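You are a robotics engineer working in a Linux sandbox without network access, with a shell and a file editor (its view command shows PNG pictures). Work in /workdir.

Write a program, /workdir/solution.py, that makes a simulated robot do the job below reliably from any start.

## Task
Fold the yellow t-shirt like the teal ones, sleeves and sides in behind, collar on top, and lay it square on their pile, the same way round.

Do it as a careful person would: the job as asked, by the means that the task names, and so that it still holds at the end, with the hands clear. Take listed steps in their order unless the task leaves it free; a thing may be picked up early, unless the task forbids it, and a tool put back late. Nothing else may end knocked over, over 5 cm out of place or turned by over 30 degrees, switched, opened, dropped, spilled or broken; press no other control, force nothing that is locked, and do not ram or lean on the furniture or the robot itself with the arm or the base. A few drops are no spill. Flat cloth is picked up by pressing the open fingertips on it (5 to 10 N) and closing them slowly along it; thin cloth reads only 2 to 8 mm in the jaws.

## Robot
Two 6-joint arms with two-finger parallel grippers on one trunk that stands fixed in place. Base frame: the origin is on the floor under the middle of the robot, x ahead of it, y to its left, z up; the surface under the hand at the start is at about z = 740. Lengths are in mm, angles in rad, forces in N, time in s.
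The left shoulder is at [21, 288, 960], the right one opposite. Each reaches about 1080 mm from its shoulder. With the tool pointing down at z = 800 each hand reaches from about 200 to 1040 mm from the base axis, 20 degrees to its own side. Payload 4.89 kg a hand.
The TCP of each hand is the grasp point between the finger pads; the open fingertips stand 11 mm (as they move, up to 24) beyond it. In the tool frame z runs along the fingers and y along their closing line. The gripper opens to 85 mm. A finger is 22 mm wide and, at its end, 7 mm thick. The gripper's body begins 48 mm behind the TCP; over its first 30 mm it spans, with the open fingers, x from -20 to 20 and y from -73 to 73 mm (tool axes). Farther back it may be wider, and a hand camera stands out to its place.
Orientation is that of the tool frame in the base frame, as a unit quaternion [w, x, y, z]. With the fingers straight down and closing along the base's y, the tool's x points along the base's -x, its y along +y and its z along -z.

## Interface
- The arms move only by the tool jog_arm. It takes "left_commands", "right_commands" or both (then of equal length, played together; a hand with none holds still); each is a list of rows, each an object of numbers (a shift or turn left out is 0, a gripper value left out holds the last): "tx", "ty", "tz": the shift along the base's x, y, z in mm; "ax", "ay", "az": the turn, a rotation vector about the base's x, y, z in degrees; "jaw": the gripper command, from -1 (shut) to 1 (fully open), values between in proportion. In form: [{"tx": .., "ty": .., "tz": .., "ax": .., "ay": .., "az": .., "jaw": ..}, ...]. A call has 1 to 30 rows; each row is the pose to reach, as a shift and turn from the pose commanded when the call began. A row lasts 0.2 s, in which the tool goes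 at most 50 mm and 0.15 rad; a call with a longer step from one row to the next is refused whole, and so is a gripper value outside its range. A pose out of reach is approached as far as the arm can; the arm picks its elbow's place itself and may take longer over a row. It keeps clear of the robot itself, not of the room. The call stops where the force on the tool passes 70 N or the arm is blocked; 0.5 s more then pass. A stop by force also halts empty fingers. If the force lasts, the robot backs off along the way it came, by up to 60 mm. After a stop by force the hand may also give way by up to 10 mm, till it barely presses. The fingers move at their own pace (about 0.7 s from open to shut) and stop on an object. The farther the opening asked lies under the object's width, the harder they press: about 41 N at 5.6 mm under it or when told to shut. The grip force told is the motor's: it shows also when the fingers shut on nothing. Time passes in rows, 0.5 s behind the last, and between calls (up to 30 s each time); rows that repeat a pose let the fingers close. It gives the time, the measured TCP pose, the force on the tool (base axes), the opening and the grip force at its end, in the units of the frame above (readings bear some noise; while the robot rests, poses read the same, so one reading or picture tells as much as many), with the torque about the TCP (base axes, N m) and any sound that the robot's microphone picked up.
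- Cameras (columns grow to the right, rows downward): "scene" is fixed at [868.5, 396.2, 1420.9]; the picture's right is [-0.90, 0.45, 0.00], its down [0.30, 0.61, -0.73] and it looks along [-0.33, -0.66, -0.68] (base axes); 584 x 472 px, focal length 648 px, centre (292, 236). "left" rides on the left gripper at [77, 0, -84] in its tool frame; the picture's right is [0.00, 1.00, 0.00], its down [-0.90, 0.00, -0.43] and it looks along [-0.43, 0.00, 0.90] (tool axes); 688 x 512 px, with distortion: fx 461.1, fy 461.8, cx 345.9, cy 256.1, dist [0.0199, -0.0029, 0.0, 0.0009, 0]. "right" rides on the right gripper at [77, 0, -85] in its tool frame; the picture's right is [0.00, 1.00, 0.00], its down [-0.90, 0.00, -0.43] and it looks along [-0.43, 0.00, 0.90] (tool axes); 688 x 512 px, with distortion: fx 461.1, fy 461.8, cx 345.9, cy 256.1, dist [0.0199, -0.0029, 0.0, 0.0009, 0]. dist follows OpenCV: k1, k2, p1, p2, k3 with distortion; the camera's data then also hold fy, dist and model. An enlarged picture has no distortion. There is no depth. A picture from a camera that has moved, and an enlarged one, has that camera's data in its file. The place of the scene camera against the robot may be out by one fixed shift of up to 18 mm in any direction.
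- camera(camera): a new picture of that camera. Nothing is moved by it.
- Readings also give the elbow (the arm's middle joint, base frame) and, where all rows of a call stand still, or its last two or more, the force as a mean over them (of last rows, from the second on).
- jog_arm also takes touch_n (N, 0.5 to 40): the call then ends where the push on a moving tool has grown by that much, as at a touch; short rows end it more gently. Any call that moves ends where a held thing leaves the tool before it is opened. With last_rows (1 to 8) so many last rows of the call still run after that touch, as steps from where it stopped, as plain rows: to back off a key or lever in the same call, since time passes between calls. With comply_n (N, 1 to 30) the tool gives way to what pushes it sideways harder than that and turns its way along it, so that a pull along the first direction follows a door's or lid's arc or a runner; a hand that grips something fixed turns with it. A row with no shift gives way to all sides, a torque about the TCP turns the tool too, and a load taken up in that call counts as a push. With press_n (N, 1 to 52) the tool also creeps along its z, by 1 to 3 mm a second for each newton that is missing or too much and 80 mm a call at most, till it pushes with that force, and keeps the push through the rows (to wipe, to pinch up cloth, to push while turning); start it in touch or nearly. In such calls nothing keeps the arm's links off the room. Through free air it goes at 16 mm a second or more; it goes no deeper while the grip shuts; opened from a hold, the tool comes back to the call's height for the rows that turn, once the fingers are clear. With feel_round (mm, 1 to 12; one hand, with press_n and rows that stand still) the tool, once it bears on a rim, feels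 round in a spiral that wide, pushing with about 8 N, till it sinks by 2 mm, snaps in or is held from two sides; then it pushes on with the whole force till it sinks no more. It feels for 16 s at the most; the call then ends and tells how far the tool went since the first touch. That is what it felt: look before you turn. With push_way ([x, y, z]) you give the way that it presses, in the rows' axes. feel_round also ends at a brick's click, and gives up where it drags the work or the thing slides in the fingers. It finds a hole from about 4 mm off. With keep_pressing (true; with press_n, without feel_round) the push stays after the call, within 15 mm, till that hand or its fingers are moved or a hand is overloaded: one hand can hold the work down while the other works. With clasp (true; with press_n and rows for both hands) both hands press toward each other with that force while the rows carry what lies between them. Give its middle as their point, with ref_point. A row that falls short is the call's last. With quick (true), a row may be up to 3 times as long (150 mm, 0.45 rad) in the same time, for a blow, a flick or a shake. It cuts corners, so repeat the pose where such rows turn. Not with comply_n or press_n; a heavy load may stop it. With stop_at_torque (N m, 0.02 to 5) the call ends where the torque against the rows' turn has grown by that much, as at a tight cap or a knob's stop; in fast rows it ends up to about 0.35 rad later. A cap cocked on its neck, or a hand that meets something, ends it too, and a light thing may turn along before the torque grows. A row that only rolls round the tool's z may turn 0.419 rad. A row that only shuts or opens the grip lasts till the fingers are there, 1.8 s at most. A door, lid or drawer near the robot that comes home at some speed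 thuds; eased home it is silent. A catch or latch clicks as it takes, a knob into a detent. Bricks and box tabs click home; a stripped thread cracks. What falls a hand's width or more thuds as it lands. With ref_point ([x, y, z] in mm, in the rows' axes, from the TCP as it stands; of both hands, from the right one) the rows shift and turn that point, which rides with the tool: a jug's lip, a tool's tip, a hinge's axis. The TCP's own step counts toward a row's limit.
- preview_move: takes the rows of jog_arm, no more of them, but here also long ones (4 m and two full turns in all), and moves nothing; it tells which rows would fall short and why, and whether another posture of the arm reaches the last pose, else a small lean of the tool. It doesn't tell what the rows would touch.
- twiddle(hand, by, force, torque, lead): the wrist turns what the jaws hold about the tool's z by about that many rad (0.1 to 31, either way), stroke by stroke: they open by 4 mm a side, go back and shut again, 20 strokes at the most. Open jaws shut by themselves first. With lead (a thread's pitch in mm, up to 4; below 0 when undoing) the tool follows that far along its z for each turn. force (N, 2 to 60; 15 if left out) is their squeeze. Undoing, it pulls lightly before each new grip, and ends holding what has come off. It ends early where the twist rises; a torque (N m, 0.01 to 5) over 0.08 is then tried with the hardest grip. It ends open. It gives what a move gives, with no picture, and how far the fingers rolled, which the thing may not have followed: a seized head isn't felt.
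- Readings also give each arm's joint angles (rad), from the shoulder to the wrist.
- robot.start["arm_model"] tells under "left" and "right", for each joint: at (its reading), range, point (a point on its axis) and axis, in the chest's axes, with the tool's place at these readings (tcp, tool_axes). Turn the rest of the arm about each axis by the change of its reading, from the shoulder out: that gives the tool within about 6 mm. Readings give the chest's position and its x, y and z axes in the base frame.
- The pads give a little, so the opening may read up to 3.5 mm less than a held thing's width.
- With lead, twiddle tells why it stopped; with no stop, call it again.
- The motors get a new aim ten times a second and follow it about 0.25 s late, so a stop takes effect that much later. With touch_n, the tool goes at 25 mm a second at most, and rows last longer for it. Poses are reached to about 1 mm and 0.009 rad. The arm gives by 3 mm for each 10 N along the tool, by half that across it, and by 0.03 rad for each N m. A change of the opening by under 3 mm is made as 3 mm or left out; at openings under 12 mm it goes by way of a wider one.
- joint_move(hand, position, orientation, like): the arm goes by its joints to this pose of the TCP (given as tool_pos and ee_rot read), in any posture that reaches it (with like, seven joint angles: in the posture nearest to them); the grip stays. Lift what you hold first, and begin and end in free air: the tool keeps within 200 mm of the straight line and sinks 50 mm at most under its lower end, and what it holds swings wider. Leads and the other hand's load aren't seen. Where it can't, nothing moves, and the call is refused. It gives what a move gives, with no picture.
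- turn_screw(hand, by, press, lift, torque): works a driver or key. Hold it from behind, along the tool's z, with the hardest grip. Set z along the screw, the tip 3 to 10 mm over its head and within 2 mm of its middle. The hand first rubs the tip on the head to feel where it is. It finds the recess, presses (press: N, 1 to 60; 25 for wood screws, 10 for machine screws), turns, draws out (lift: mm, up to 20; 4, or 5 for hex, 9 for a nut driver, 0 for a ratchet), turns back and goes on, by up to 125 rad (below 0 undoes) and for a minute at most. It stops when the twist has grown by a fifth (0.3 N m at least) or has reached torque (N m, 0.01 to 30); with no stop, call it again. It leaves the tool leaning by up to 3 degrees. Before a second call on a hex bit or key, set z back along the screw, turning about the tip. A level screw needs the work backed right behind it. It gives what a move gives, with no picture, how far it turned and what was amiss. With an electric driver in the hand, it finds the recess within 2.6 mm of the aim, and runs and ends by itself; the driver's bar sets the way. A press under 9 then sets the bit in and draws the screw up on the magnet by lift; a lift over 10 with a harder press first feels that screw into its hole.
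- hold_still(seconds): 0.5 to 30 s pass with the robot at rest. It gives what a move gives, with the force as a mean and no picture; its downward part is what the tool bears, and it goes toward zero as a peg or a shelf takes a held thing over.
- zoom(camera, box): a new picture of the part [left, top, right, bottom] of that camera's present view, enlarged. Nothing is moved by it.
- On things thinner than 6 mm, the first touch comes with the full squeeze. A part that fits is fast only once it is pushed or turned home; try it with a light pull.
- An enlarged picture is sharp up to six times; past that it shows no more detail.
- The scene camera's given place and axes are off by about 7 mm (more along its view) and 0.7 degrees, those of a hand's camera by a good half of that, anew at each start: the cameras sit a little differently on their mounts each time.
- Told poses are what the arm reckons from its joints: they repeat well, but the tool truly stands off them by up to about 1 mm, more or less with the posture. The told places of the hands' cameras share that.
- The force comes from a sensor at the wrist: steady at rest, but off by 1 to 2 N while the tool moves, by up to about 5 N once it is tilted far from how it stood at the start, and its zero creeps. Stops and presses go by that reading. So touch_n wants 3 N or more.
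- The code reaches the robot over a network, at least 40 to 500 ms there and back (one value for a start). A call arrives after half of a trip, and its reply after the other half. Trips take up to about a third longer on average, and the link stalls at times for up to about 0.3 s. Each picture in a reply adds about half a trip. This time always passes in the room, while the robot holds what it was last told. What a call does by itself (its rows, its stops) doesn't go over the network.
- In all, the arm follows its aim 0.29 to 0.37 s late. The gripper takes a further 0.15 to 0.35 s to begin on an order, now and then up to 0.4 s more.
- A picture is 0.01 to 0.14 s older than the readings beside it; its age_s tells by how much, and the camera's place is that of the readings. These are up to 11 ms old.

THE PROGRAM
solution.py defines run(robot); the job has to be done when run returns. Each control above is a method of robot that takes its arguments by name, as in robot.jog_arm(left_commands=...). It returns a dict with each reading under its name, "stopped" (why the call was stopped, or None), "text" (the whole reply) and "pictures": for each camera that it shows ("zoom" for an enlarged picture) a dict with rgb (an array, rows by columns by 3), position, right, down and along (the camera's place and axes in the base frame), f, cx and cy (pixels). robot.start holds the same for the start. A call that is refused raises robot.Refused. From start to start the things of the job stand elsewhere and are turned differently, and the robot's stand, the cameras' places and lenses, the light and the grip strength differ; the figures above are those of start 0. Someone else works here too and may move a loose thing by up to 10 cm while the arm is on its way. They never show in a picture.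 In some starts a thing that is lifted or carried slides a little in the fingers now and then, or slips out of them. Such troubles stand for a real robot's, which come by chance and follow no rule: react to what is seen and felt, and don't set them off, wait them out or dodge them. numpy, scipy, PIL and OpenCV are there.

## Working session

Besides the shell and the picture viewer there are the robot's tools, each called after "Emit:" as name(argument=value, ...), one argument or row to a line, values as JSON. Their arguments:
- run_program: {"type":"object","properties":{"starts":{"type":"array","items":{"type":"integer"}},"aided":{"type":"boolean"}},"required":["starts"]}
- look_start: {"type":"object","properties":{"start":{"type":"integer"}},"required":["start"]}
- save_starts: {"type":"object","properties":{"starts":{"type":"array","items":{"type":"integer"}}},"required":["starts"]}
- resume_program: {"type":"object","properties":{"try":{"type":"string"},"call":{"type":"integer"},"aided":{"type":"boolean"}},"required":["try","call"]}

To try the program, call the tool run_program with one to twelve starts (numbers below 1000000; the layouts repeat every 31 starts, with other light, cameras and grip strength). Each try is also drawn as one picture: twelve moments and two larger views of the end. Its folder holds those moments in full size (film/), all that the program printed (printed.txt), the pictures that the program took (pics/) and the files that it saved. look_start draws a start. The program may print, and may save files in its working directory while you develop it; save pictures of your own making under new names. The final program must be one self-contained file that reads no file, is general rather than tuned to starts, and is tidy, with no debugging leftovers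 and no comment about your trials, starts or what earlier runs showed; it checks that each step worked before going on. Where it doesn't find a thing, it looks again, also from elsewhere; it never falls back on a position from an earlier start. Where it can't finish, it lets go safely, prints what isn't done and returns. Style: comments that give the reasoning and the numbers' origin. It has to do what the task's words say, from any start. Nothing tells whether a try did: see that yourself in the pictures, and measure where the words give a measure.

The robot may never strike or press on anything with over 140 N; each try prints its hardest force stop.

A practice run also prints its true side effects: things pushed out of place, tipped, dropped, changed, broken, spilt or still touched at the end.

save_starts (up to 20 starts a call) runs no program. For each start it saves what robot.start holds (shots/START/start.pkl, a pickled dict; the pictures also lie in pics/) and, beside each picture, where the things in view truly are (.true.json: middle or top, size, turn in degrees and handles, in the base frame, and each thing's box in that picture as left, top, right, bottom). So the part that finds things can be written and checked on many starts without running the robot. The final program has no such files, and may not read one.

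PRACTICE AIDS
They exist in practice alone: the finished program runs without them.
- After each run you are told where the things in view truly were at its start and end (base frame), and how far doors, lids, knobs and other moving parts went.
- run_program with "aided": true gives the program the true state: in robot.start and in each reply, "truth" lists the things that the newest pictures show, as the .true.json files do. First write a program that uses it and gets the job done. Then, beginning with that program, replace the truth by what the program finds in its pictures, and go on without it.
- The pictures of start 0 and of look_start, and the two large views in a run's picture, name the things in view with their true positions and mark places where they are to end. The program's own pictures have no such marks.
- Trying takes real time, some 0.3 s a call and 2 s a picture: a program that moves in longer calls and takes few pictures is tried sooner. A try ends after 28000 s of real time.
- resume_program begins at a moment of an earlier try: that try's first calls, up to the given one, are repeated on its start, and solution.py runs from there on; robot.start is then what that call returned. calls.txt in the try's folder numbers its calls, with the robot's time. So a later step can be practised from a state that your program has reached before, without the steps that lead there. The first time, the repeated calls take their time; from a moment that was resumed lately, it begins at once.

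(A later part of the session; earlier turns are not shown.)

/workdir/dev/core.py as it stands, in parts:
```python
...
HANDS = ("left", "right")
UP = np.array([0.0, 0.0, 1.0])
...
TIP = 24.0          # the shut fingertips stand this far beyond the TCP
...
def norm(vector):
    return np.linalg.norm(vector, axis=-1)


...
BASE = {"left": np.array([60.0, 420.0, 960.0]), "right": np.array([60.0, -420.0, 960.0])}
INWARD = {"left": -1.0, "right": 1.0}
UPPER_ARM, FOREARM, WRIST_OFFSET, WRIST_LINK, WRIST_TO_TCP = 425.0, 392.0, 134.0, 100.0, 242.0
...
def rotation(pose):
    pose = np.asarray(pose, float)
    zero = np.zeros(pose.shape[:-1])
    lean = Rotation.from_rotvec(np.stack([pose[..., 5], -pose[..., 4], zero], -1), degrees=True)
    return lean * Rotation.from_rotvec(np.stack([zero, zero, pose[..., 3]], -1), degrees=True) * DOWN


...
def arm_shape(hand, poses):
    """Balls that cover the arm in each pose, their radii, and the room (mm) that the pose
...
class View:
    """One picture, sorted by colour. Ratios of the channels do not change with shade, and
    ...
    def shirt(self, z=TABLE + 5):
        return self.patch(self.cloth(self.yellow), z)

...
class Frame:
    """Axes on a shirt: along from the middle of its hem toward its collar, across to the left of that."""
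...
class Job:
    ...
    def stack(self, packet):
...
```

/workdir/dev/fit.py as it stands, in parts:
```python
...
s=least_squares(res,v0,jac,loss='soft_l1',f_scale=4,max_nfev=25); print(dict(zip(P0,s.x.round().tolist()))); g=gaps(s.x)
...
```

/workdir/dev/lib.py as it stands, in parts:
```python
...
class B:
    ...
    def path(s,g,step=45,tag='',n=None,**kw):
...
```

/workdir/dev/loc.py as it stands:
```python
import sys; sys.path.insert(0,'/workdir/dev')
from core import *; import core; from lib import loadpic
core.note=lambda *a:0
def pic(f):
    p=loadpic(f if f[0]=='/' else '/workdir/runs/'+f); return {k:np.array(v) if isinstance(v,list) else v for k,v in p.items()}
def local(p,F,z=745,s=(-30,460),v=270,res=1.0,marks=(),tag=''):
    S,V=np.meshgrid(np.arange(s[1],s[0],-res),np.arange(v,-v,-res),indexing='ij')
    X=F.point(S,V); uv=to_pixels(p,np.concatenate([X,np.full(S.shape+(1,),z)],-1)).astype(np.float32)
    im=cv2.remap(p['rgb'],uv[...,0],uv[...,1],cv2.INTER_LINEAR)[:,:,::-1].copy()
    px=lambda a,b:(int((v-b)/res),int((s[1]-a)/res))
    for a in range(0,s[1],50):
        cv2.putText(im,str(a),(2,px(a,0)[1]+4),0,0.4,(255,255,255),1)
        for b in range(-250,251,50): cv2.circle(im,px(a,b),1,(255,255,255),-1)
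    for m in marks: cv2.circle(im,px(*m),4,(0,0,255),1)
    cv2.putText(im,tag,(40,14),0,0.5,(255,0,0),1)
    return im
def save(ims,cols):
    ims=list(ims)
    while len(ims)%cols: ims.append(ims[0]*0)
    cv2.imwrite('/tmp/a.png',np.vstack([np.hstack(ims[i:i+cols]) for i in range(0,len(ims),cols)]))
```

```bash
cd /workdir; grep -rl "preview_move" dev src_old016 runs/*/solution.py 2>/dev/null | head; grep -rh -i "preview" runs/00*/calls.txt | head -5 | cut -c1-600; ls runs | tr '\n' ' '; ls runs/020_start19; tail -5 runs/020_start19/calls.txt | cut -c1-400; for n in 5 28 12; do grep -B8 -m2 "^OPEN\|^SPREAD" runs/020_start$n/log.txt >/dev/null; done; sed -n '/shirt \[ 599. -214/,/OPEN/p' runs/020_start5/log.txt; sed -n '/shirt \[ 585. -267/,/OPEN/p' runs/020_start28/log.txt; grep -h "^hem?" runs/020_start*/log.txt | wc -l; grep -h -B3 "pinch took" runs/020_start{5,12,28,3}/log.txt | cut -c1-200
```

```text
dev/core.py
src_old016/b_arms.py
runs/008_start0/solution.py
runs/008_start31/solution.py
runs/012_start0/solution.py
runs/012_start1/solution.py
runs/012_start16/solution.py
runs/012_start2/solution.py
runs/012_start3/solution.py
runs/012_start4/solution.py
1 0.1 s preview_move
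2 0.3 s preview_move
3 0.5 s preview_move
4 0.6 s preview_move
5 0.8 s preview_move
002_start1 004_start0 005_start0 006_start31 006_start62 006_start93 007_start124 007_start155 007_start186 007_start31 007_start62 007_start93 008_start0 008_start31 009_start0 009_start1 009_start10 009_start11 009_start2 009_start3 009_start4 009_start5 009_start6 009_start7 009_start8 009_start9 010_start12 010_start13 010_start14 010_start15 010_start16 010_start17 010_start18 010_start19 010_start20 010_start21 011_start22 011_start23 011_start24 011_start25 011_start26 011_start27 011_start28 011_start29 011_start30 012_start0 012_start1 012_start16 012_start2 012_start3 012_start4 012_start7 012_start8 013_start0 013_start1 013_start16 013_start17 013_start2 013_start3 013_start4 013_start7 013_start8 013_start9 014_start9 015_start0 015_start1 015_start2 015_start3 016_start11 016_start14 016_start25 016_start27 016_start30 016_start35 016_start38 016_start4 016_start42 016_start58 016_start66 016_start7 017_start11 018_start11 019_start11 020_start1 020_start11 020_start12 020_start14 020_start19 020_start22 020_start26 020_start27 020_start28 020_start3 020_start30 020_start5 calls.txt
film
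film.png
log.txt
pics
printed.txt
solution.py
79 245.9 s jog_arm
80 246.9 s jog_arm
81 247.9 s jog_arm
82 248.9 s jog_arm
83 249.9 s jog_arm
shirt [ 599. -214.] 122191 True
hem? [ 463. -351.] [ 747. -416.] {'bow': (36.91), 'width': (291.35), 'seam': (0.02), 'flaw': (92.39)} [[210.0, 255.0, 288.0], [128.0, 94.0, 114.0]]
hem? [ 747. -416.] [ 828. -155.] {'bow': (64.08), 'width': (273.73), 'seam': (0.01), 'flaw': (102.76)} [[159.0, 168.0, 178.0], [173.0, 189.0, 204.0]]
hem? [ 828. -155.] [557.   6.] {'bow': (28.87), 'width': (315.54), 'seam': (0.02), 'flaw': (38.64)} [[143.0, 143.0, 139.0], [154.0, 160.0, 164.0]]
hem? [557.   6.] [ 362. -158.] {'bow': (50.70), 'width': (254.92), 'seam': (0.04), 'flaw': (97.56)} [[177.0, 197.0, 212.0], [154.0, 163.0, 165.0]]
hem? [ 362. -158.] [ 528. -404.] {'bow': (25.54), 'width': (296.79), 'seam': (0.04), 'flaw': (77.12)} [[143.0, 114.0, 133.0], [199.0, 241.0, 277.0]]
OPEN [array([ 813.83 , -150.41]), array([ 375.29, -167.13 ])]
shirt [ 585. -267.] 128245 True
hem? [ 424. -388.] [ 693. -498.] {'bow': (33.24), 'width': (290.39), 'seam': (0.02), 'flaw': (93.01)} [[210.0, 261.0, 292.0], [137.0, 99.0, 116.0]]
hem? [ 693. -498.] [ 829. -234.] {'bow': (57.32), 'width': (297.24), 'seam': (0.02), 'flaw': (95.18)} [[167.0, 180.0, 190.0], [180.0, 194.0, 207.0]]
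hem? [ 829. -234.] [577. -32.] {'bow': (26.80), 'width': (322.69), 'seam': (0.00), 'flaw': (37.04)} [[143.0, 145.0, 145.0], [153.0, 160.0, 164.0]]
hem? [577. -32.] [ 348. -188.] {'bow': (51.43), 'width': (277.12), 'seam': (0.03), 'flaw': (96.88)} [[184.0, 201.0, 214.0], [162.0, 170.0, 178.0]]
hem? [ 348. -188.] [ 493. -452.] {'bow': (29.78), 'width': (300.96), 'seam': (0.02), 'flaw': (87.31)} [[146.0, 113.0, 131.0], [211.0, 252.0, 286.0]]
OPEN [array([ 815.42, -225.45]), array([ 361.37, -196.79])]
221
   jog 97.3 l [ 649 -248  785 -159    0    0] F[-0.2, -0.1, 0.1] w30.4 r [ 390 -206  785  -39    0    0] F[0.7, 0.2, 0.0] w30.1 
   jog 99.7 l [ 648 -248  748 -159    0    0] F[-0.3, -0.7, 0.3] w30.4 r [ 390 -207  748  -39    0    0] F[0.3, 0.1, 0.7] w30.1 
   jog 102.6 l [ 649 -248  742 -159    0    0] F[-1.1, 0.3, 6.8] w3.1 r [ 391 -207  742  -39    1    0] F[1.4, 1.1, 7.8] w0.0 
SETBACK a pinch took no cloth
--
   jog 97.2 l [ 612 -196  785 -160    0    0] F[0.2, -0.1, 0.3] w30.1 r [ 349 -150  786  -40    0    0] F[0.2, 0.0, 0.7] w29.4 
   jog 99.1 l [ 612 -196  764 -160    0    0] F[0.5, 0.1, -0.6] w30.1 r [ 351 -150  768  -41    0    0] F[0.3, 0.1, -0.7] w29.4 stopped in row 2 (right hand): the force on the tool changed by as much 
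   jog 101.3 l [ 612 -196  756 -160    0    0] F[0.1, 0.4, -0.4] w0.0 r [ 350 -149  760  -40    0    0] F[0.6, 0.2, 0.2] w0.0 
SETBACK a pinch took no cloth
--
   jog 416.1 l [ 593  -39  785 -130    0    0] F[-0.4, -0.4, 1.1] w29.6 r [ 421 -214  786 -130    0    0] F[-0.7, 0.5, 0.3] w30.0 
   jog 418.0 l [ 594  -40  770 -130    0    0] F[0.5, -0.4, 1.0] w29.6 r [ 421 -214  768 -130    0    0] F[-0.2, 0.4, -0.1] w30.0 stopped in row 2 (left hand): the force on the tool changed by as much
   jog 422.8 l [ 594  -40  742 -130    0    0] F[-0.4, 0.4, 6.9] w0.0 r [ 421 -213  745 -130    0    0] F[-1.1, 0.4, 6.3] w1.6 
SETBACK a pinch took no cloth
--
   jog 199.4 l [295 -44 785 -33   0   0] F[0.1, -0.8, 0.0] w29.9 r [ 681 -297  786  -34    0    0] F[-0.6, -0.5, 0.4] w30.3 
   jog 202.0 l [296 -44 748 -33   0   0] F[0.0, -0.4, 0.5] w29.9 r [ 680 -298  747  -34    0    0] F[0.0, 0.0, 0.5] w30.3 
   jog 205.8 l [296 -44 743 -33   0   0] F[0.9, 0.0, 2.7] w15.0 r [ 681 -298  742  -34    0    0] F[0.2, -0.4, 2.1] w14.3 stopped in row 3 (right hand): the held thing left the tool; the commanded pos
SETBACK a pinch took no cloth
```

```bash
cd /workdir; ls dev; cat > /tmp/r.py <<'E'
import sys; sys.path.insert(0,'/workdir/dev')
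from core import *
import core
names=np.concatenate([[n]*k for n,k in zip('column upper elbow fore w1 w2 tool body cam tip'.split(),(4,9,4,9,4,5,7,3,5,2))])
for tag,l,r in [(19,(287,-543,776,0,0,-28),(752,-543,815,0,10,-10)),(19,(286,-542,769,0,0,-28),(752,-542,784,0,10,-10)),(12,(209,-340,846,-10,-30,-30),(688,-419,852,-10,0,0)),(27,(283,417,861,-84,-19,-20),(278,273,830,96,10,10)),(5,(798,18,843,-145,7,1),(594,-6,866,-42,-1,0))]:
    l,r=np.array([l],float),np.array([r],float)
    a,ra,ma=arm_shape('left',l); b,rb,mb=arm_shape('right',r)
    g=norm(a[0][:,None]-b[0])-ra[:,None]-rb; i,j=np.unravel_index(g.argmin(),g.shape)
    print(tag,'gap',g.min().round(),names[i],i,names[j],j,'own',ma.round(),mb.round())
E
python /tmp/r.py; sed -n '/def run/,$p' runs/012_start0/solution.py | head -60; ls runs/012_start0; head -c 1500 runs/012_start0/printed.txt
```

```text
__pycache__
bt.py
build.sh
cal.py
core.py
data.py
dry.py
fake.py
fit.py
lib.py
loc.py
maps.pkl
maps.py
mk.sh
ov.py
plantest.py
res.py
seq.py
sheet.py
stages.py
tail.py
two.py
19 gap 18.0 w2 30 upper 5 own [41.] [115.]
19 gap 14.0 tool 35 upper 8 own [42.] [84.]
12 gap 13.0 cam 49 upper 5 own [51.] [159.]
27 gap 19.0 upper 4 tool 40 own [67.] [89.]
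5 gap -5.0 w2 30 tool 38 own [67.] [173.]
    def run(self):
        self.survey()
        self.find_pile()
        for _ in range(5):
            shirt = self.find_shirt()
            hem = find_hem(shirt)
            body = hem and not face_up(shirt, hem[0]) and body_frame(shirt, hem[0])
            if not hem:
                self.open_heap(shirt)
            elif not body or abs(wrap(body.heading - self.bench.heading)) > 30:
                self.spread(shirt, *hem)
            else:
                self.stack(self.fold_sides(shirt, body), body)
                return


def run(robot):
    import os, traceback
    n = int(os.getcwd().split('start')[-1].split('_')[0])
    V = {'all':dict(scene=1,each=1,hover=1),1:dict(lean=0),16:dict(sideways=1),7:dict(gap=20,sgap=20),2:dict(trail=45),3:dict(sleeve=(255,300)),4:dict(below=22,trail=30),8:dict(sideways=1,inside=10,lean0=1,pinchlean=32,trail=45)}
    P.update(V.get('all', {})); P.update(V.get(n, {}))
    note(P)
    try:
        Job(robot).run()
    except Exception:
        note(traceback.format_exc().replace('\n', ' | '))
calls.txt
film
film.png
log.txt
pics
printed.txt
solution.py
```

```bash
cd /workdir; cat dev/cal.py | head -60; cat dev/fit.py | head -70; sed -n '/^def run/,$p' runs/008_start0/solution.py | head -70; ls -la runs/008_start0 runs/008_start31; cat dev/fake.py
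```

```text
import sys,re,pickle,glob; sys.path.insert(0,'/workdir/dev')
from core import *
S=[]  # (left, right, kind) kind 0: contact pose, 1: free pose
for f in sorted(glob.glob('/workdir/runs/015_start*/cal.pkl')):
    for h,po,path,t in pickle.load(open(f,'rb')):
        pair=lambda p:(p,po) if h=='left' else (po,p)
        if 'every row' in t: S.append((*pair(path[-1]),1)); [S.append((*pair(p),2)) for p in path[-12:-1:3]]; continue
        parts=[x for x in t.split('\n') if 'fall short' in x]
        if len(parts)!=1 or not parts[0].startswith(h): continue
        m=re.search(r'\(row (\d+): ([^;]*); short by ([\d.]+) mm',parts[0])
        r=int(m[1])-4
        if r<1 or 'other arm' not in m[2]: continue
        d=path[1]-path[0]
        S.append((*pair(path[r]-d*min(float(m[3])-3,12)/12),0))
L=np.array([s[0] for s in S]);R=np.array([s[1] for s in S]);K=np.array([s[2] for s in S])
if __name__=='__main__':
    (a,rad,_),(b,_,_)=arm_shape('left',L),arm_shape('right',R)
    G=norm(a[:,:,None]-b[:,None])-rad[:,None]-rad
    g=G.min((1,2)); print(np.bincount(K))
    print('contact',np.percentile(g[K==0],[0,5,25,50,75,95,99,100]).round())
    print('free',np.percentile(g[K>0],[0,1,5,25]).round())
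    names=np.repeat(['col','upper','elbow','fore','w1','w2','tool','body','cam','tips'],[4,9,4,9,4,5,7,3,5,2])
    import collections; C=collections.defaultdict(list)
    for k in np.where(K==0)[0]:
        i,j=np.unravel_index(G[k].argmin(),G[k].shape); C[tuple(sorted((names[i],names[j])))].append(round(g[k]))
    for k,v in sorted(C.items(),key=lambda x:-len(x[1])): print(*k,len(v),np.percentile(v,[0,10,50,90,100]).round())
import sys; sys.path.insert(0,'/workdir/dev')
from cal import *
from scipy.optimize import least_squares
def frames(hand,poses):
    x, y, z = rotation(poses).as_matrix().transpose(2, 0, 1)
    base, tip = BASE[hand], poses[:, :3]
    wrist = tip - (TIP + WRIST_TO_TCP) * z
    out = wrist - base
    radius = np.maximum(norm(out[:, :2]), WRIST_OFFSET + 1)
    swing = np.arctan2(out[:, 1], out[:, 0]) - INWARD[hand] * np.arcsin(WRIST_OFFSET / radius)
    ahead = np.stack([np.cos(swing), np.sin(swing), 0 * swing], 1)
    across = np.cross(UP, ahead); side = INWARD[hand] * across
    link = np.cross(z, across); link /= norm(link)[:, None] + 1e-9
    knuckle = wrist - WRIST_LINK * link
    forward, rise = ((knuckle - base) * ahead).sum(1), knuckle[:, 2] - base[2]
    span = np.hypot(forward, rise)
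    lift = np.arctan2(rise, forward) + np.arccos(np.clip((UPPER_ARM ** 2 + span ** 2 - FOREARM ** 2) / (2 * UPPER_ARM * span), -1, 1))
    elbow = base + UPPER_ARM * (np.cos(lift)[:, None] * ahead + np.sin(lift)[:, None] * UP)
    return x,y,z,base,tip,wrist,side,link,knuckle,elbow
keep=K<2; L,R,K=L[keep],R[keep],K[keep]
F=[frames('left',L),frames('right',R)]
P0=dict(uo=138,ur=50,e1=150,e0=-30,er=62,fr=40,k0=170,k1=0,kr=42,l0=50,l1=0,lr=42,t0=50,t1=140,tr=38,g1=50,gr=25,by=30,bz=84,br=18,cz=115,c0=-20,c1=75,cr=18,tipr=12)
def shape(f,p):
    x,y,z,base,tip,wrist,side,link,knuckle,elbow=f
    parts=[(base+p['uo']*side,elbow+p['uo']*side,p['ur'],12),(elbow+p['e1']*side,elbow+p['e0']*side,p['er'],6),(elbow,knuckle-127*side,p['fr'],12),
      (knuckle-p['k0']*side,knuckle+p['k1']*side,p['kr'],6),(knuckle-p['l0']*link,wrist+p['l1']*link,p['lr'],5),(wrist-p['t0']*z,tip-p['t1']*z,p['tr'],8),
      (tip-p['t1']*z,tip-p['g1']*z,p['gr'],5),(tip-p['bz']*z-p['by']*y,tip-p['bz']*z+p['by']*y,p['br'],4),(tip-p['cz']*z+p['c0']*x,tip-p['cz']*z+p['c1']*x,p['cr'],6),(tip-50*z,tip-12*z,p['tipr'],3)]
    return np.concatenate([np.linspace(a,b,n,axis=1) for a,b,_,n in parts],1).astype(np.float32),np.concatenate([np.full(n,r) for *_,r,n in parts]).astype(np.float32)
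def gaps(v):
    p=dict(zip(P0,v)); (a,r),(b,_)=shape(F[0],p),shape(F[1],p); c=a.mean(1,keepdims=True); a=a-c;b=b-c
    d=np.sqrt(np.maximum((a*a).sum(2)[:,:,None]+(b*b).sum(2)[:,None]-2*a@b.transpose(0,2,1),0))
    return (d-r[:,None]-r).min((1,2)).astype(float)
v0=np.array(list(P0.values()),float)
def res(v):
    g=gaps(v); return np.r_[g[K==0],np.minimum(g[K==1],0),0.3*(v-v0)]
def jac(v):
    r=res(v); return np.stack([(res(v+0.7*e)-r)/0.7 for e in np.eye(len(v))],1)
s=least_squares(res,v0,jac,loss='soft_l1',f_scale=4,max_nfev=25); print(dict(zip(P0,s.x.round().tolist()))); g=gaps(s.x)
print('contact',np.percentile(g[K==0],[0,1,5,25,50,75,95,99,100]).round()); print('free',np.percentile(g[K>0],[0,1,5,25]).round())
T=np.array([[369,-102,940,0,0,0,791,-118,927,0,0,0],[282,-92,964,0,-3,-3,758,-109,952,0,0,0],[282,-65,1011,0,0,0,758,-75,1003,0,0,0],[314,-107,984,-10,-2,0,794,-201,976,-100,0,0],[300,-113,995,-10,0,0,771,-221,975,-100,0,0.]])
F=[frames('left',T[:,:6]),frames('right',T[:,6:])]; print(gaps(s.x))
def run(robot):
    b=B(robot); rs=np.random.RandomState(startno()); out=[]; t0=time.time()
    while len(out)<150 and time.time()-t0<150:
        c=np.array([rs.uniform(230,750),rs.uniform(-450,500),rs.choice([770,770,900,1100,1200])])
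        be=np.mean([np.degrees(np.arctan2(*(c-BASE[h])[1::-1])) for h in H]); v=unit(be+90+rs.uniform(-100,100)); half=rs.choice([65,75,90,145,220])
        T={}
        for h,p in zip(H,(c+half*v,c-half*v)):
            d=p-BASE[h]; a=np.degrees(np.arctan2(d[1],d[0])); R=Rot.from_rotvec(np.cross(unit(a+rs.uniform(-60,60)),UP)*np.radians(rs.uniform(0,35)))*ori(a+rs.uniform(-100,100))
            T[h]=(p,R)
        A=[arm(h,*T[h]) for h in H]
        if min(a[0] for a in A)<10 or not -60<gap(A[0][1],A[1][1])<60: continue
        if min(np.hypot(*(T[h][0]-BASE[h])[:2]) for h in H)<200: continue
        kw={}
        for h in H:
            p0,R0=b.pose(h); p,R=T[h]; d=BASE[h]-p; d[2]=0; L=np.linalg.norm(d); mid=p+d/L*min(200,max(L-350,0))
            kw[h+'_commands']=[row(q-p0,(R*R0.inv()).as_rotvec()) for q in (mid,p)]
        try: r=robot.preview_move(**kw)
        except robot.Refused as e: r={'text':'REF '+str(e)}
        out.append(({h:(T[h][0],T[h][1].as_quat()) for h in H},r))
    pickle.dump(out,open('prev.pkl','wb')); print(len(out),time.time()-t0)
runs/008_start0:
total 988
drwxr-xr-x  4 agent agent   4096 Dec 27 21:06 .
drwxr-xr-x 97 agent agent   4096 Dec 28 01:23 ..
-rw-r--r--  1 agent agent   3429 Jan  1  1970 calls.txt
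drwxr-xr-x  2 agent agent   4096 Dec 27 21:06 film
-rw-r--r--  1 agent agent 798163 Jan  1  1970 film.png
drwxr-xr-x  2 agent agent   4096 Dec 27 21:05 pics
-rw-r--r--  1 agent agent 180555 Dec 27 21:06 prev.pkl
-rw-r--r--  1 agent agent     22 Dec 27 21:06 printed.txt
-rw-r--r--  1 agent agent   1374 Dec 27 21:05 solution.py

runs/008_start31:
total 1044
drwxr-xr-x  4 agent agent   4096 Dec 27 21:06 .
drwxr-xr-x 97 agent agent   4096 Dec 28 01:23 ..
-rw-r--r--  1 agent agent   3436 Jan  1  1970 calls.txt
drwxr-xr-x  2 agent agent   4096 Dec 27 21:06 film
-rw-r--r--  1 agent agent 852746 Jan  1  1970 film.png
drwxr-xr-x  2 agent agent   4096 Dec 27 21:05 pics
-rw-r--r--  1 agent agent 183295 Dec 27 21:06 prev.pkl
-rw-r--r--  1 agent agent     22 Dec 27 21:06 printed.txt
-rw-r--r--  1 agent agent   1374 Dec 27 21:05 solution.py
"kinematic stand-in for the robot: checks row limits and room, no cloth"
import sys,pickle; sys.path.insert(0,'/workdir/dev')
import core; from core import *
class Fake:
    class Refused(Exception): pass
    def __init__(s,n):
        s.start=pickle.load(open(f'/workdir/shots/{n}/start.pkl','rb')); s.st=dict(s.start); s.worst=99; s.t=0; s.a=Arms(s); s.a.reading=s.st
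    def jog_arm(s,**kw):
        B={h:s.a.measured(h) for h in HANDS}; n=len(kw.get('left_commands') or kw['right_commands']); assert n<=30; s.t+=0.2*n+0.7
        for i in range(n):
            for h in HANDS:
                if h+'_commands' not in kw: continue
                r=kw[h+'_commands'][i]; p=B[h][0]+[r.get(k,0) for k in ('tx','ty','tz')]; R=Rotation.from_rotvec([r.get(k,0) for k in ('ax','ay','az')],degrees=True)*B[h][1]
                p0,R0=s.a.measured(h); assert norm(p-p0)<=50 and (R*R0.inv()).magnitude()<=0.15,(norm(p-p0),(R*R0.inv()).magnitude())
                s.st[h+'_tool_pos']=p; s.st[h+'_ee_rot']=np.roll(R.as_quat(),1)
                if 'jaw' in r: s.st[h+'_width']=max(3,(r['jaw']+1)*42.5)
            rm=joint_room(*(s.a.pose(h)[None] for h in HANDS))[0,0]; s.worst=min(s.worst,rm)
            if rm<-5:
                import traceback
                print('   LOW',round(rm),[f.name for f in traceback.extract_stack()[-6:-2]],i,n,[(np.round(s.a.pose(h)).astype(int).tolist(),round(arm_shape(h,s.a.pose(h)[None])[2][0])) for h in HANDS])
        return dict(s.st)
    def camera(s,camera): return s.start
```

```bash
cd /workdir; python dev/cal.py | head -24; python - <<'E'
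import sys; sys.path.insert(0,'/workdir/dev')
from cal import *
(a,rad,_),(b,_,_)=arm_shape('left',L),arm_shape('right',R)
G=norm(a[:,:,None]-b[:,None])-rad[:,None]-rad
for i in range(0,17):
    gi=np.minimum(G[:,i].min(1),G[:,:,i].min(1)); best=gi<=G.min((1,2))+1e-6
    print(i,'contact',np.sort(gi[(K==0)&best]).round()[::max(1,((K==0)&best).sum()//8)],'free min',np.sort(gi[K>0])[:6].round())
E
python - <<'E'
import pickle,glob
d=pickle.load(open('/workdir/runs/015_start0/cal.pkl','rb'))
import collections,re
print(d[0][3][:900]); print([t for *_,t in d if 'every row' in t][0])
c=collections.Counter(m for *_,t in d for m in re.findall(r'row \d+: ([^;]*);',t)); print(c)
r=pickle.load(open('/workdir/runs/008_start0/prev.pkl','rb'))
print(r[0][1].keys()); print({k:v for k,v in r[3][1].items() if k!='pictures'})
E
```

```text
[ 547  391 1564]
contact [-73. -51. -26. -15.  -9.  -5.   1.  17.]
free [-68. -47. -26.   8.]
tool w2 107 [-46. -17.  -9.  -6.   6.]
tool tool 82 [-73. -61. -18. -10.   1.]
body tool 67 [-62. -50. -21. -11.  -8.]
cam tool 58 [-61. -51. -36. -10.  -5.]
w2 w2 53 [-11. -10.  -8.  -6.  -5.]
body body 39 [-41. -36. -23. -13. -11.]
elbow tool 37 [-37. -29. -21.  -7.   9.]
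cam cam 24 [-42. -40. -22.  -9.  -7.]
w1 w2 16 [-12. -10.  -4.  -2.  -1.]
tool upper 15 [-49. -37. -25.  -6.  17.]
fore tool 11 [-30. -19. -13.  -6.  -3.]
elbow w2 9 [-34. -26. -23. -13.  -7.]
body cam 9 [-26. -25. -15.  -5.  -2.]
cam w2 4 [-11. -10.  -7.  -0.   2.]
cam w1 3 [-14. -14. -13.  -2.   1.]
upper w2 3 [-15. -15. -13. -11. -11.]
tool w1 3 [-13. -13. -12.  -2.   0.]
fore w2 3 [-6. -6. -6. -5. -5.]
body elbow 1 [-1. -1. -1. -1. -1.]
body upper 1 [-12. -12. -12. -12. -12.]
cam tips 1 [-32. -32. -32. -32. -32.]
0 contact [] free min [133. 135. 136. 137. 138. 139.]
1 contact [] free min [103. 105. 114. 119. 129. 130.]
2 contact [] free min [ 84.  86.  90.  96. 104. 112.]
3 contact [] free min [ 63.  78.  85.  88.  98. 104.]
4 contact [] free min [47. 56. 60. 62. 65. 67.]
5 contact [17.] free min [23. 25. 27. 34. 35. 44.]
6 contact [] free min [-3.  0.  2.  6.  9. 16.]
7 contact [-32. -27. -25. -23. -14. -11.] free min [-24.  -7.  -2.  -0.  -0.   1.]
8 contact [-41. -32. -15. -13.] free min [-18. -10.  -9.  -4.  -1.  -1.]
9 contact [-49. -27. -21. -15. -12.] free min [-30. -22. -20. -20. -19. -15.]
10 contact [-31. -15.  -1.] free min [-20. -13. -11. -10.  -7.  -4.]
11 contact [] free min [-2.  0.  5.  7.  7.  8.]
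12 contact [] free min [ 5.  5. 11. 11. 17. 17.]
13 contact [-37. -28. -25. -23. -21. -19. -16. -10.  -7.   9.] free min [-28. -17. -16. -15. -11.  -9.]
14 contact [-30. -24. -24. -24. -21. -19.  -7.  -5.] free min [-22. -20. -10. -10.  -8.  -3.]
15 contact [-28.] free min [-21.   1.   1.   2.   5.  11.]
16 contact [-28.] free min [15. 23. 36. 36. 41. 41.]
right hand would fall short: row 20, 21, 22, 23, 24, 25, 26, 27, 28 (row 20: the arm would meet the other arm; short by 11.0 mm and 0.0 rad; another posture of the arm reaches the last pose)
every row is in reach
Counter({'the arm would meet the other arm': 153, 'joint 6 at its end (1 is at the shoulder)': 14, "the arm would meet the robot's body": 1})
dict_keys(['stopped', 'text', 'every row is in reach', 'truth', 'pictures'])
{'stopped': None, 'text': 'left hand would fall short: row 2 (row 2: the arm would meet the other arm; short by 14.0 mm and 0.0 rad; no clear posture reaches the last pose from here; it does with the tool turned by [-0.227, 0.035, -0.14] rad about the base axes)\nright hand would fall short: row 2 (row 2: the arm would meet the other arm; short by 13.0 mm and 0.0 rad; another posture of the arm reaches the last pose)', 'left hand would fall short': 'row 2 (row 2: the arm would meet the other arm; short by 14.0 mm and 0.0 rad; no clear posture reaches the last pose from here; it does with the tool turned by [-0.227, 0.035, -0.14] rad about the base axes)', 'right hand would fall short': 'row 2 (row 2: the arm would meet the other arm; short by 13.0 mm and 0.0 rad; another posture of the arm reaches the last pose)', 'truth': [{'name': 'yellow t-shirt', 'centre': [828.0, -100.0, 772.0], 'corners': [[736.0, -42.0, 742.0], [884.0, -208.0, 743.0], [921.0, -164.0, 744.0], [797.0, 24.0, 748.0]], 'top_z':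 851.0, 'own_corners': [[907.0, -106.0, 741.0], [834.0, -104.0, 741.0], [792.0, 5.0, 741.0], [871.0, -184.0, 741.0]], 'lies_open': 0.21, 'neck': [748.0, -66.0, 745.0]}, {'name': 'folded teal t-shirt', 'centre': [634.0, 206.0, 771.0], 'size': [189.0, 229.0, 21.0], 'yaw': -97.0, 'tilt': 0, 'foot_top_z': [761.0, 782.0]}, {'name': 'folded teal t-shirt', 'centre': [640.0, 200.0, 750.0], 'size': [189.0, 229.0, 21.0], 'yaw': -99.0, 'tilt': 0, 'foot_top_z': [738.0, 762.0]}]}
```

```bash
cd /workdir; python - <<'E'
import sys,glob,re,os; sys.path.insert(0,'/workdir/dev')
from loc import *
ims=[]
for n in (28,19,26,22,12):
    r=f'/workdir/runs/020_start{n}'; log=open(r+'/log.txt').read()
    m=re.findall(r'^frame \[ *([-\d.]+) +([-\d.]+) *\] ([-\d.]+)',log,re.M); F=Frame([float(m[-1][0]),float(m[-1][1])],float(m[-1][2]))
    fs=[f for f in sorted(glob.glob(r+'/pics/*t.png'))[10:] if pic(f)['position'][2]>1130]
    A=[(f,View(pic(f)).shirt()) for f in fs]; A=[(f,s.area) for f,s in A if s]
    k=max(i for i,(f,a) in enumerate(A) if a>120000)
    sel=[A[k][0],A[k+1][0],[f for f,a in A[k:] if a<75000][0]]
    ims+=[local(pic(f),F,res=1.4,tag=f'{n} '+os.path.basename(f)[:3]) for f in sel]
ims=[ims[3*j+i] for i in range(3) for j in range(5)]
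save(ims,5)
E
```

```text
(no output)
```

View /tmp/a.png

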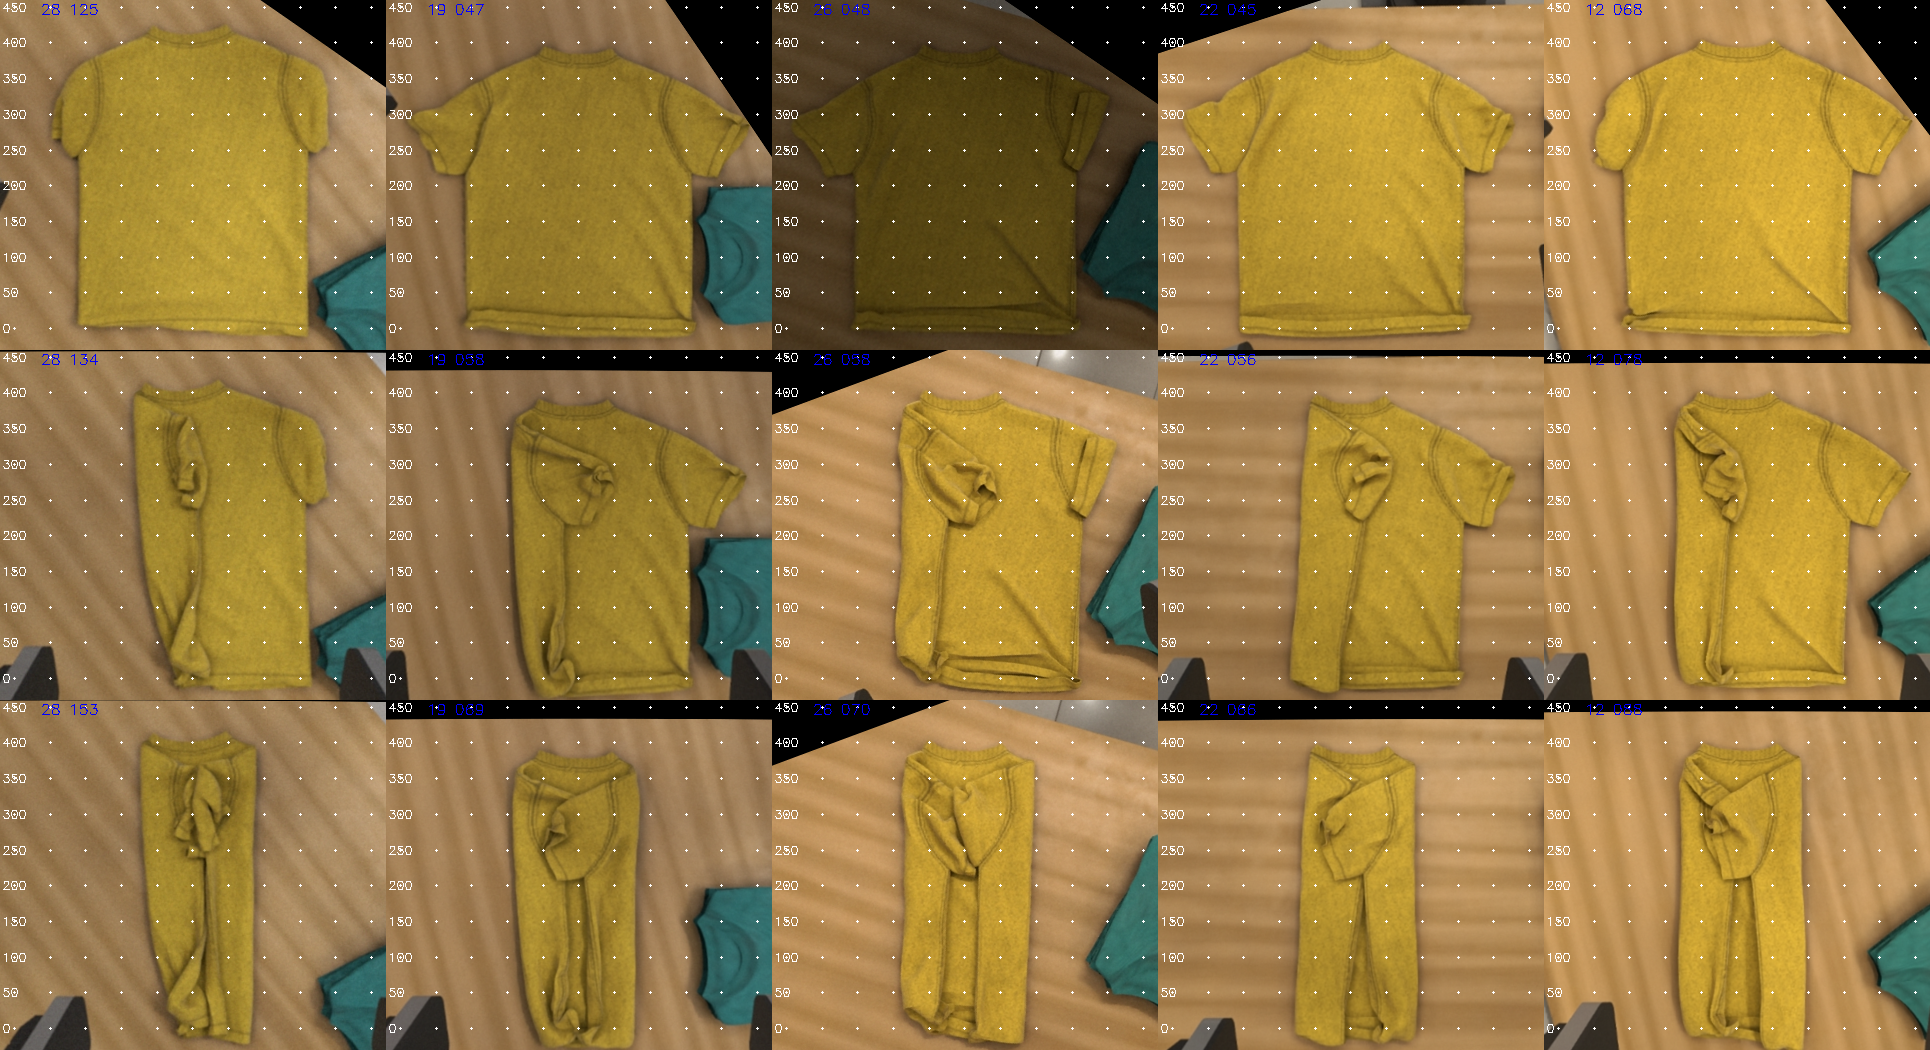

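```bash
cd /workdir; python - <<'E'
import sys,pickle; sys.path.insert(0,'/workdir/dev')
from core import *
s=pickle.load(open('/workdir/shots/0/start.pkl','rb'))
for h in HANDS:
    m=s['arm_model'][h]; print(h,[ (j['at'],j['range']) for j in (m['joints'] if 'joints' in m else m)] if not isinstance(m,str) else m)
d=[x for n in range(4) for x in pickle.load(open(f'/workdir/runs/015_start{n}/cal.pkl','rb'))]
import re
def roll(hand,poses):
    x, y, z = rotation(poses).as_matrix().transpose(2, 0, 1)
    wrist = poses[:,:3] - (TIP + WRIST_TO_TCP) * z; out = wrist - BASE[hand]
    radius = np.maximum(norm(out[:, :2]), WRIST_OFFSET + 1)
    swing = np.arctan2(out[:, 1], out[:, 0]) - INWARD[hand] * np.arcsin(WRIST_OFFSET / radius)
    ahead = np.stack([np.cos(swing), np.sin(swing), 0 * swing], 1); across = np.cross(UP, ahead); link = np.cross(z, across); link /= norm(link)[:, None]
    return poses[:,3]-np.degrees(swing), np.degrees(np.arctan2(-(link*y).sum(1),-(link*x).sum(1)))
for h,po,path,t in d:
    m=re.search(h+r' hand would fall short.*?\(row (\d+): joint 6',t)
    if m: r=int(m[1])-4; print(h,r,np.round(roll(h,np.array(path[max(r-1,0):r+1]))).tolist(),np.round(path[max(r,0)][4:]))
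E
```

```text
Traceback (most recent call last):
  File "<stdin>", line 5, in <module>
TypeError: string indices must be integers, not 'str'
```

```bash
cd /workdir; python - <<'E'
import sys,pickle; sys.path.insert(0,'/workdir/dev')
from core import *
s=pickle.load(open('/workdir/shots/0/start.pkl','rb'))
print(s['arm_model']['left']); print(s['arm_model']['right']['range'])
d=[x for n in range(4) for x in pickle.load(open(f'/workdir/runs/015_start{n}/cal.pkl','rb'))]
import re
def roll(hand,poses):
    x, y, z = rotation(poses).as_matrix().transpose(2, 0, 1)
    wrist = poses[:,:3] - (TIP + WRIST_TO_TCP) * z; out = wrist - BASE[hand]
    radius = np.maximum(norm(out[:, :2]), WRIST_OFFSET + 1)
    swing = np.arctan2(out[:, 1], out[:, 0]) - INWARD[hand] * np.arcsin(WRIST_OFFSET / radius)
    ahead = np.stack([np.cos(swing), np.sin(swing), 0 * swing], 1); across = np.cross(UP, ahead); link = np.cross(z, across); link /= norm(link)[:, None]
    return poses[:,3]-np.degrees(swing), np.degrees(np.arctan2(-(link*y).sum(1),-(link*x).sum(1)))
for h,po,path,t in d:
    m=re.search(h+r' hand would fall short.*?\(row (\d+): joint 6',t)
    if m: r=int(m[1])-4; print(h,r,np.round(roll(h,np.array(path[max(r-1,0):max(r,0)+1]))).tolist(),np.round(path[max(r,0)][4:]))
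print(roll('left',np.array([[543.2,138,1006.8,0,0,0],[543.2,138,1006.8,50,0,0],[543.2,138,1006.8,50,30,20]])))
E
```

```text
{'at': [0.28623, 0.15603, 0.0, 1.6914, 1.84778, 1.57045, 0.28658], 'range': [[-2.96706, 2.96706], [-1.65806, 1.95477], [0.0, 0.0], [0.03491, 2.86234], [-1.15192, 4.76475], [-2.96706, 2.96706], [-3.05433, 3.05433]], 'point': [[60.0, 420.0, 0.0], [21.0, 287.6, 0.0], [21.0, 287.6, 0.0], [121.4, 394.6, 419.8], [483.2, 288.1, 312.8], [447.3, 166.3, 312.8], [543.2, 138.0, 212.8]], 'axis': [[0.0, 0.0, -1.0], [0.2824, 0.9593, 0.0], [0.0, 0.0, 0.0], [0.2824, 0.9593, 0.0], [-0.2824, -0.9593, 0.0], [0.9593, -0.2824, 0.0004], [-0.0003, 0.0004, 1.0]], 'slides': [False, False, False, False, False, False, False], 'tcp': [543.3, 138.0, 70.8], 'tool_axes': [[-1.0, -0.0003, -0.0003], [-0.0003, 1.0, -0.0004], [0.0003, -0.0004, -1.0]]}
[[-2.96706, 2.96706], [-1.65806, 1.95477], [0.0, 0.0], [0.03491, 2.86234], [-1.15192, 4.76475], [-2.96706, 2.96706], [-3.05433, 3.05433]]
left 0 [[-144.0], [-144.0]] [0. 0.]
right 0 [[130.0], [130.0]] [-0. -0.]
left 0 [[-108.0], [-108.0]] [13.  8.]
left 0 [[-141.0], [-141.0]] [-0.  0.]
right 0 [[132.0], [132.0]] [-0.  0.]
right 0 [[112.0], [112.0]] [-0. -0.]
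right 0 [[147.0], [147.0]] [-10.  11.]
left 0 [[-144.0], [-147.0]] [-30.   2.]
left 0 [[-144.0], [-144.0]] [-0.  0.]
right 0 [[130.0], [133.0]] [28. 10.]
right 0 [[134.0], [134.0]] [-0. -0.]
right 0 [[151.0], [151.0]] [-0. -0.]
left 0 [[-139.0], [-129.0]] [-13.  43.]
left 0 [[-138.0], [-134.0]] [ -4. -30.]
left 0 [[-157.0], [-155.0]] [ 20. -22.]
left 0 [[-127.0], [-127.0]] [0. 0.]
left 0 [[-113.0], [-116.0]] [ 24. -17.]
right 0 [[143.0], [143.0]] [-0.  0.]
right 0 [[139.0], [131.0]] [-14. -43.]
left 0 [[-129.0], [-129.0]] [13. -7.]
left 0 [[-142.0], [-142.0]] [ 0. -0.]
left 0 [[-155.0], [-155.0]] [-0.  0.]
right 0 [[123.0], [122.0]] [  9. -12.]
left 0 [[-156.0], [-157.0]] [-10. -28.]
left 0 [[-135.0], [-135.0]] [ 0. -0.]
left 0 [[-144.0], [-144.0]] [0. 0.]
right 0 [[155.0], [154.0]] [11. 10.]
right 0 [[152.0], [152.0]] [ 0. -0.]
left 0 [[-115.0], [-119.0]] [30.  1.]
left 0 [[-152.0], [-152.0]] [-0. -0.]
left 0 [[-109.0], [-110.0]] [15. -0.]
right 0 [[133.0], [132.0]] [ 4. 14.]
right 0 [[148.0], [149.0]] [27. 14.]
(array([16.41045857, 66.41045857, 81.0448688 ]), array([16.41045857, 66.41045857, 76.03457408]))
```

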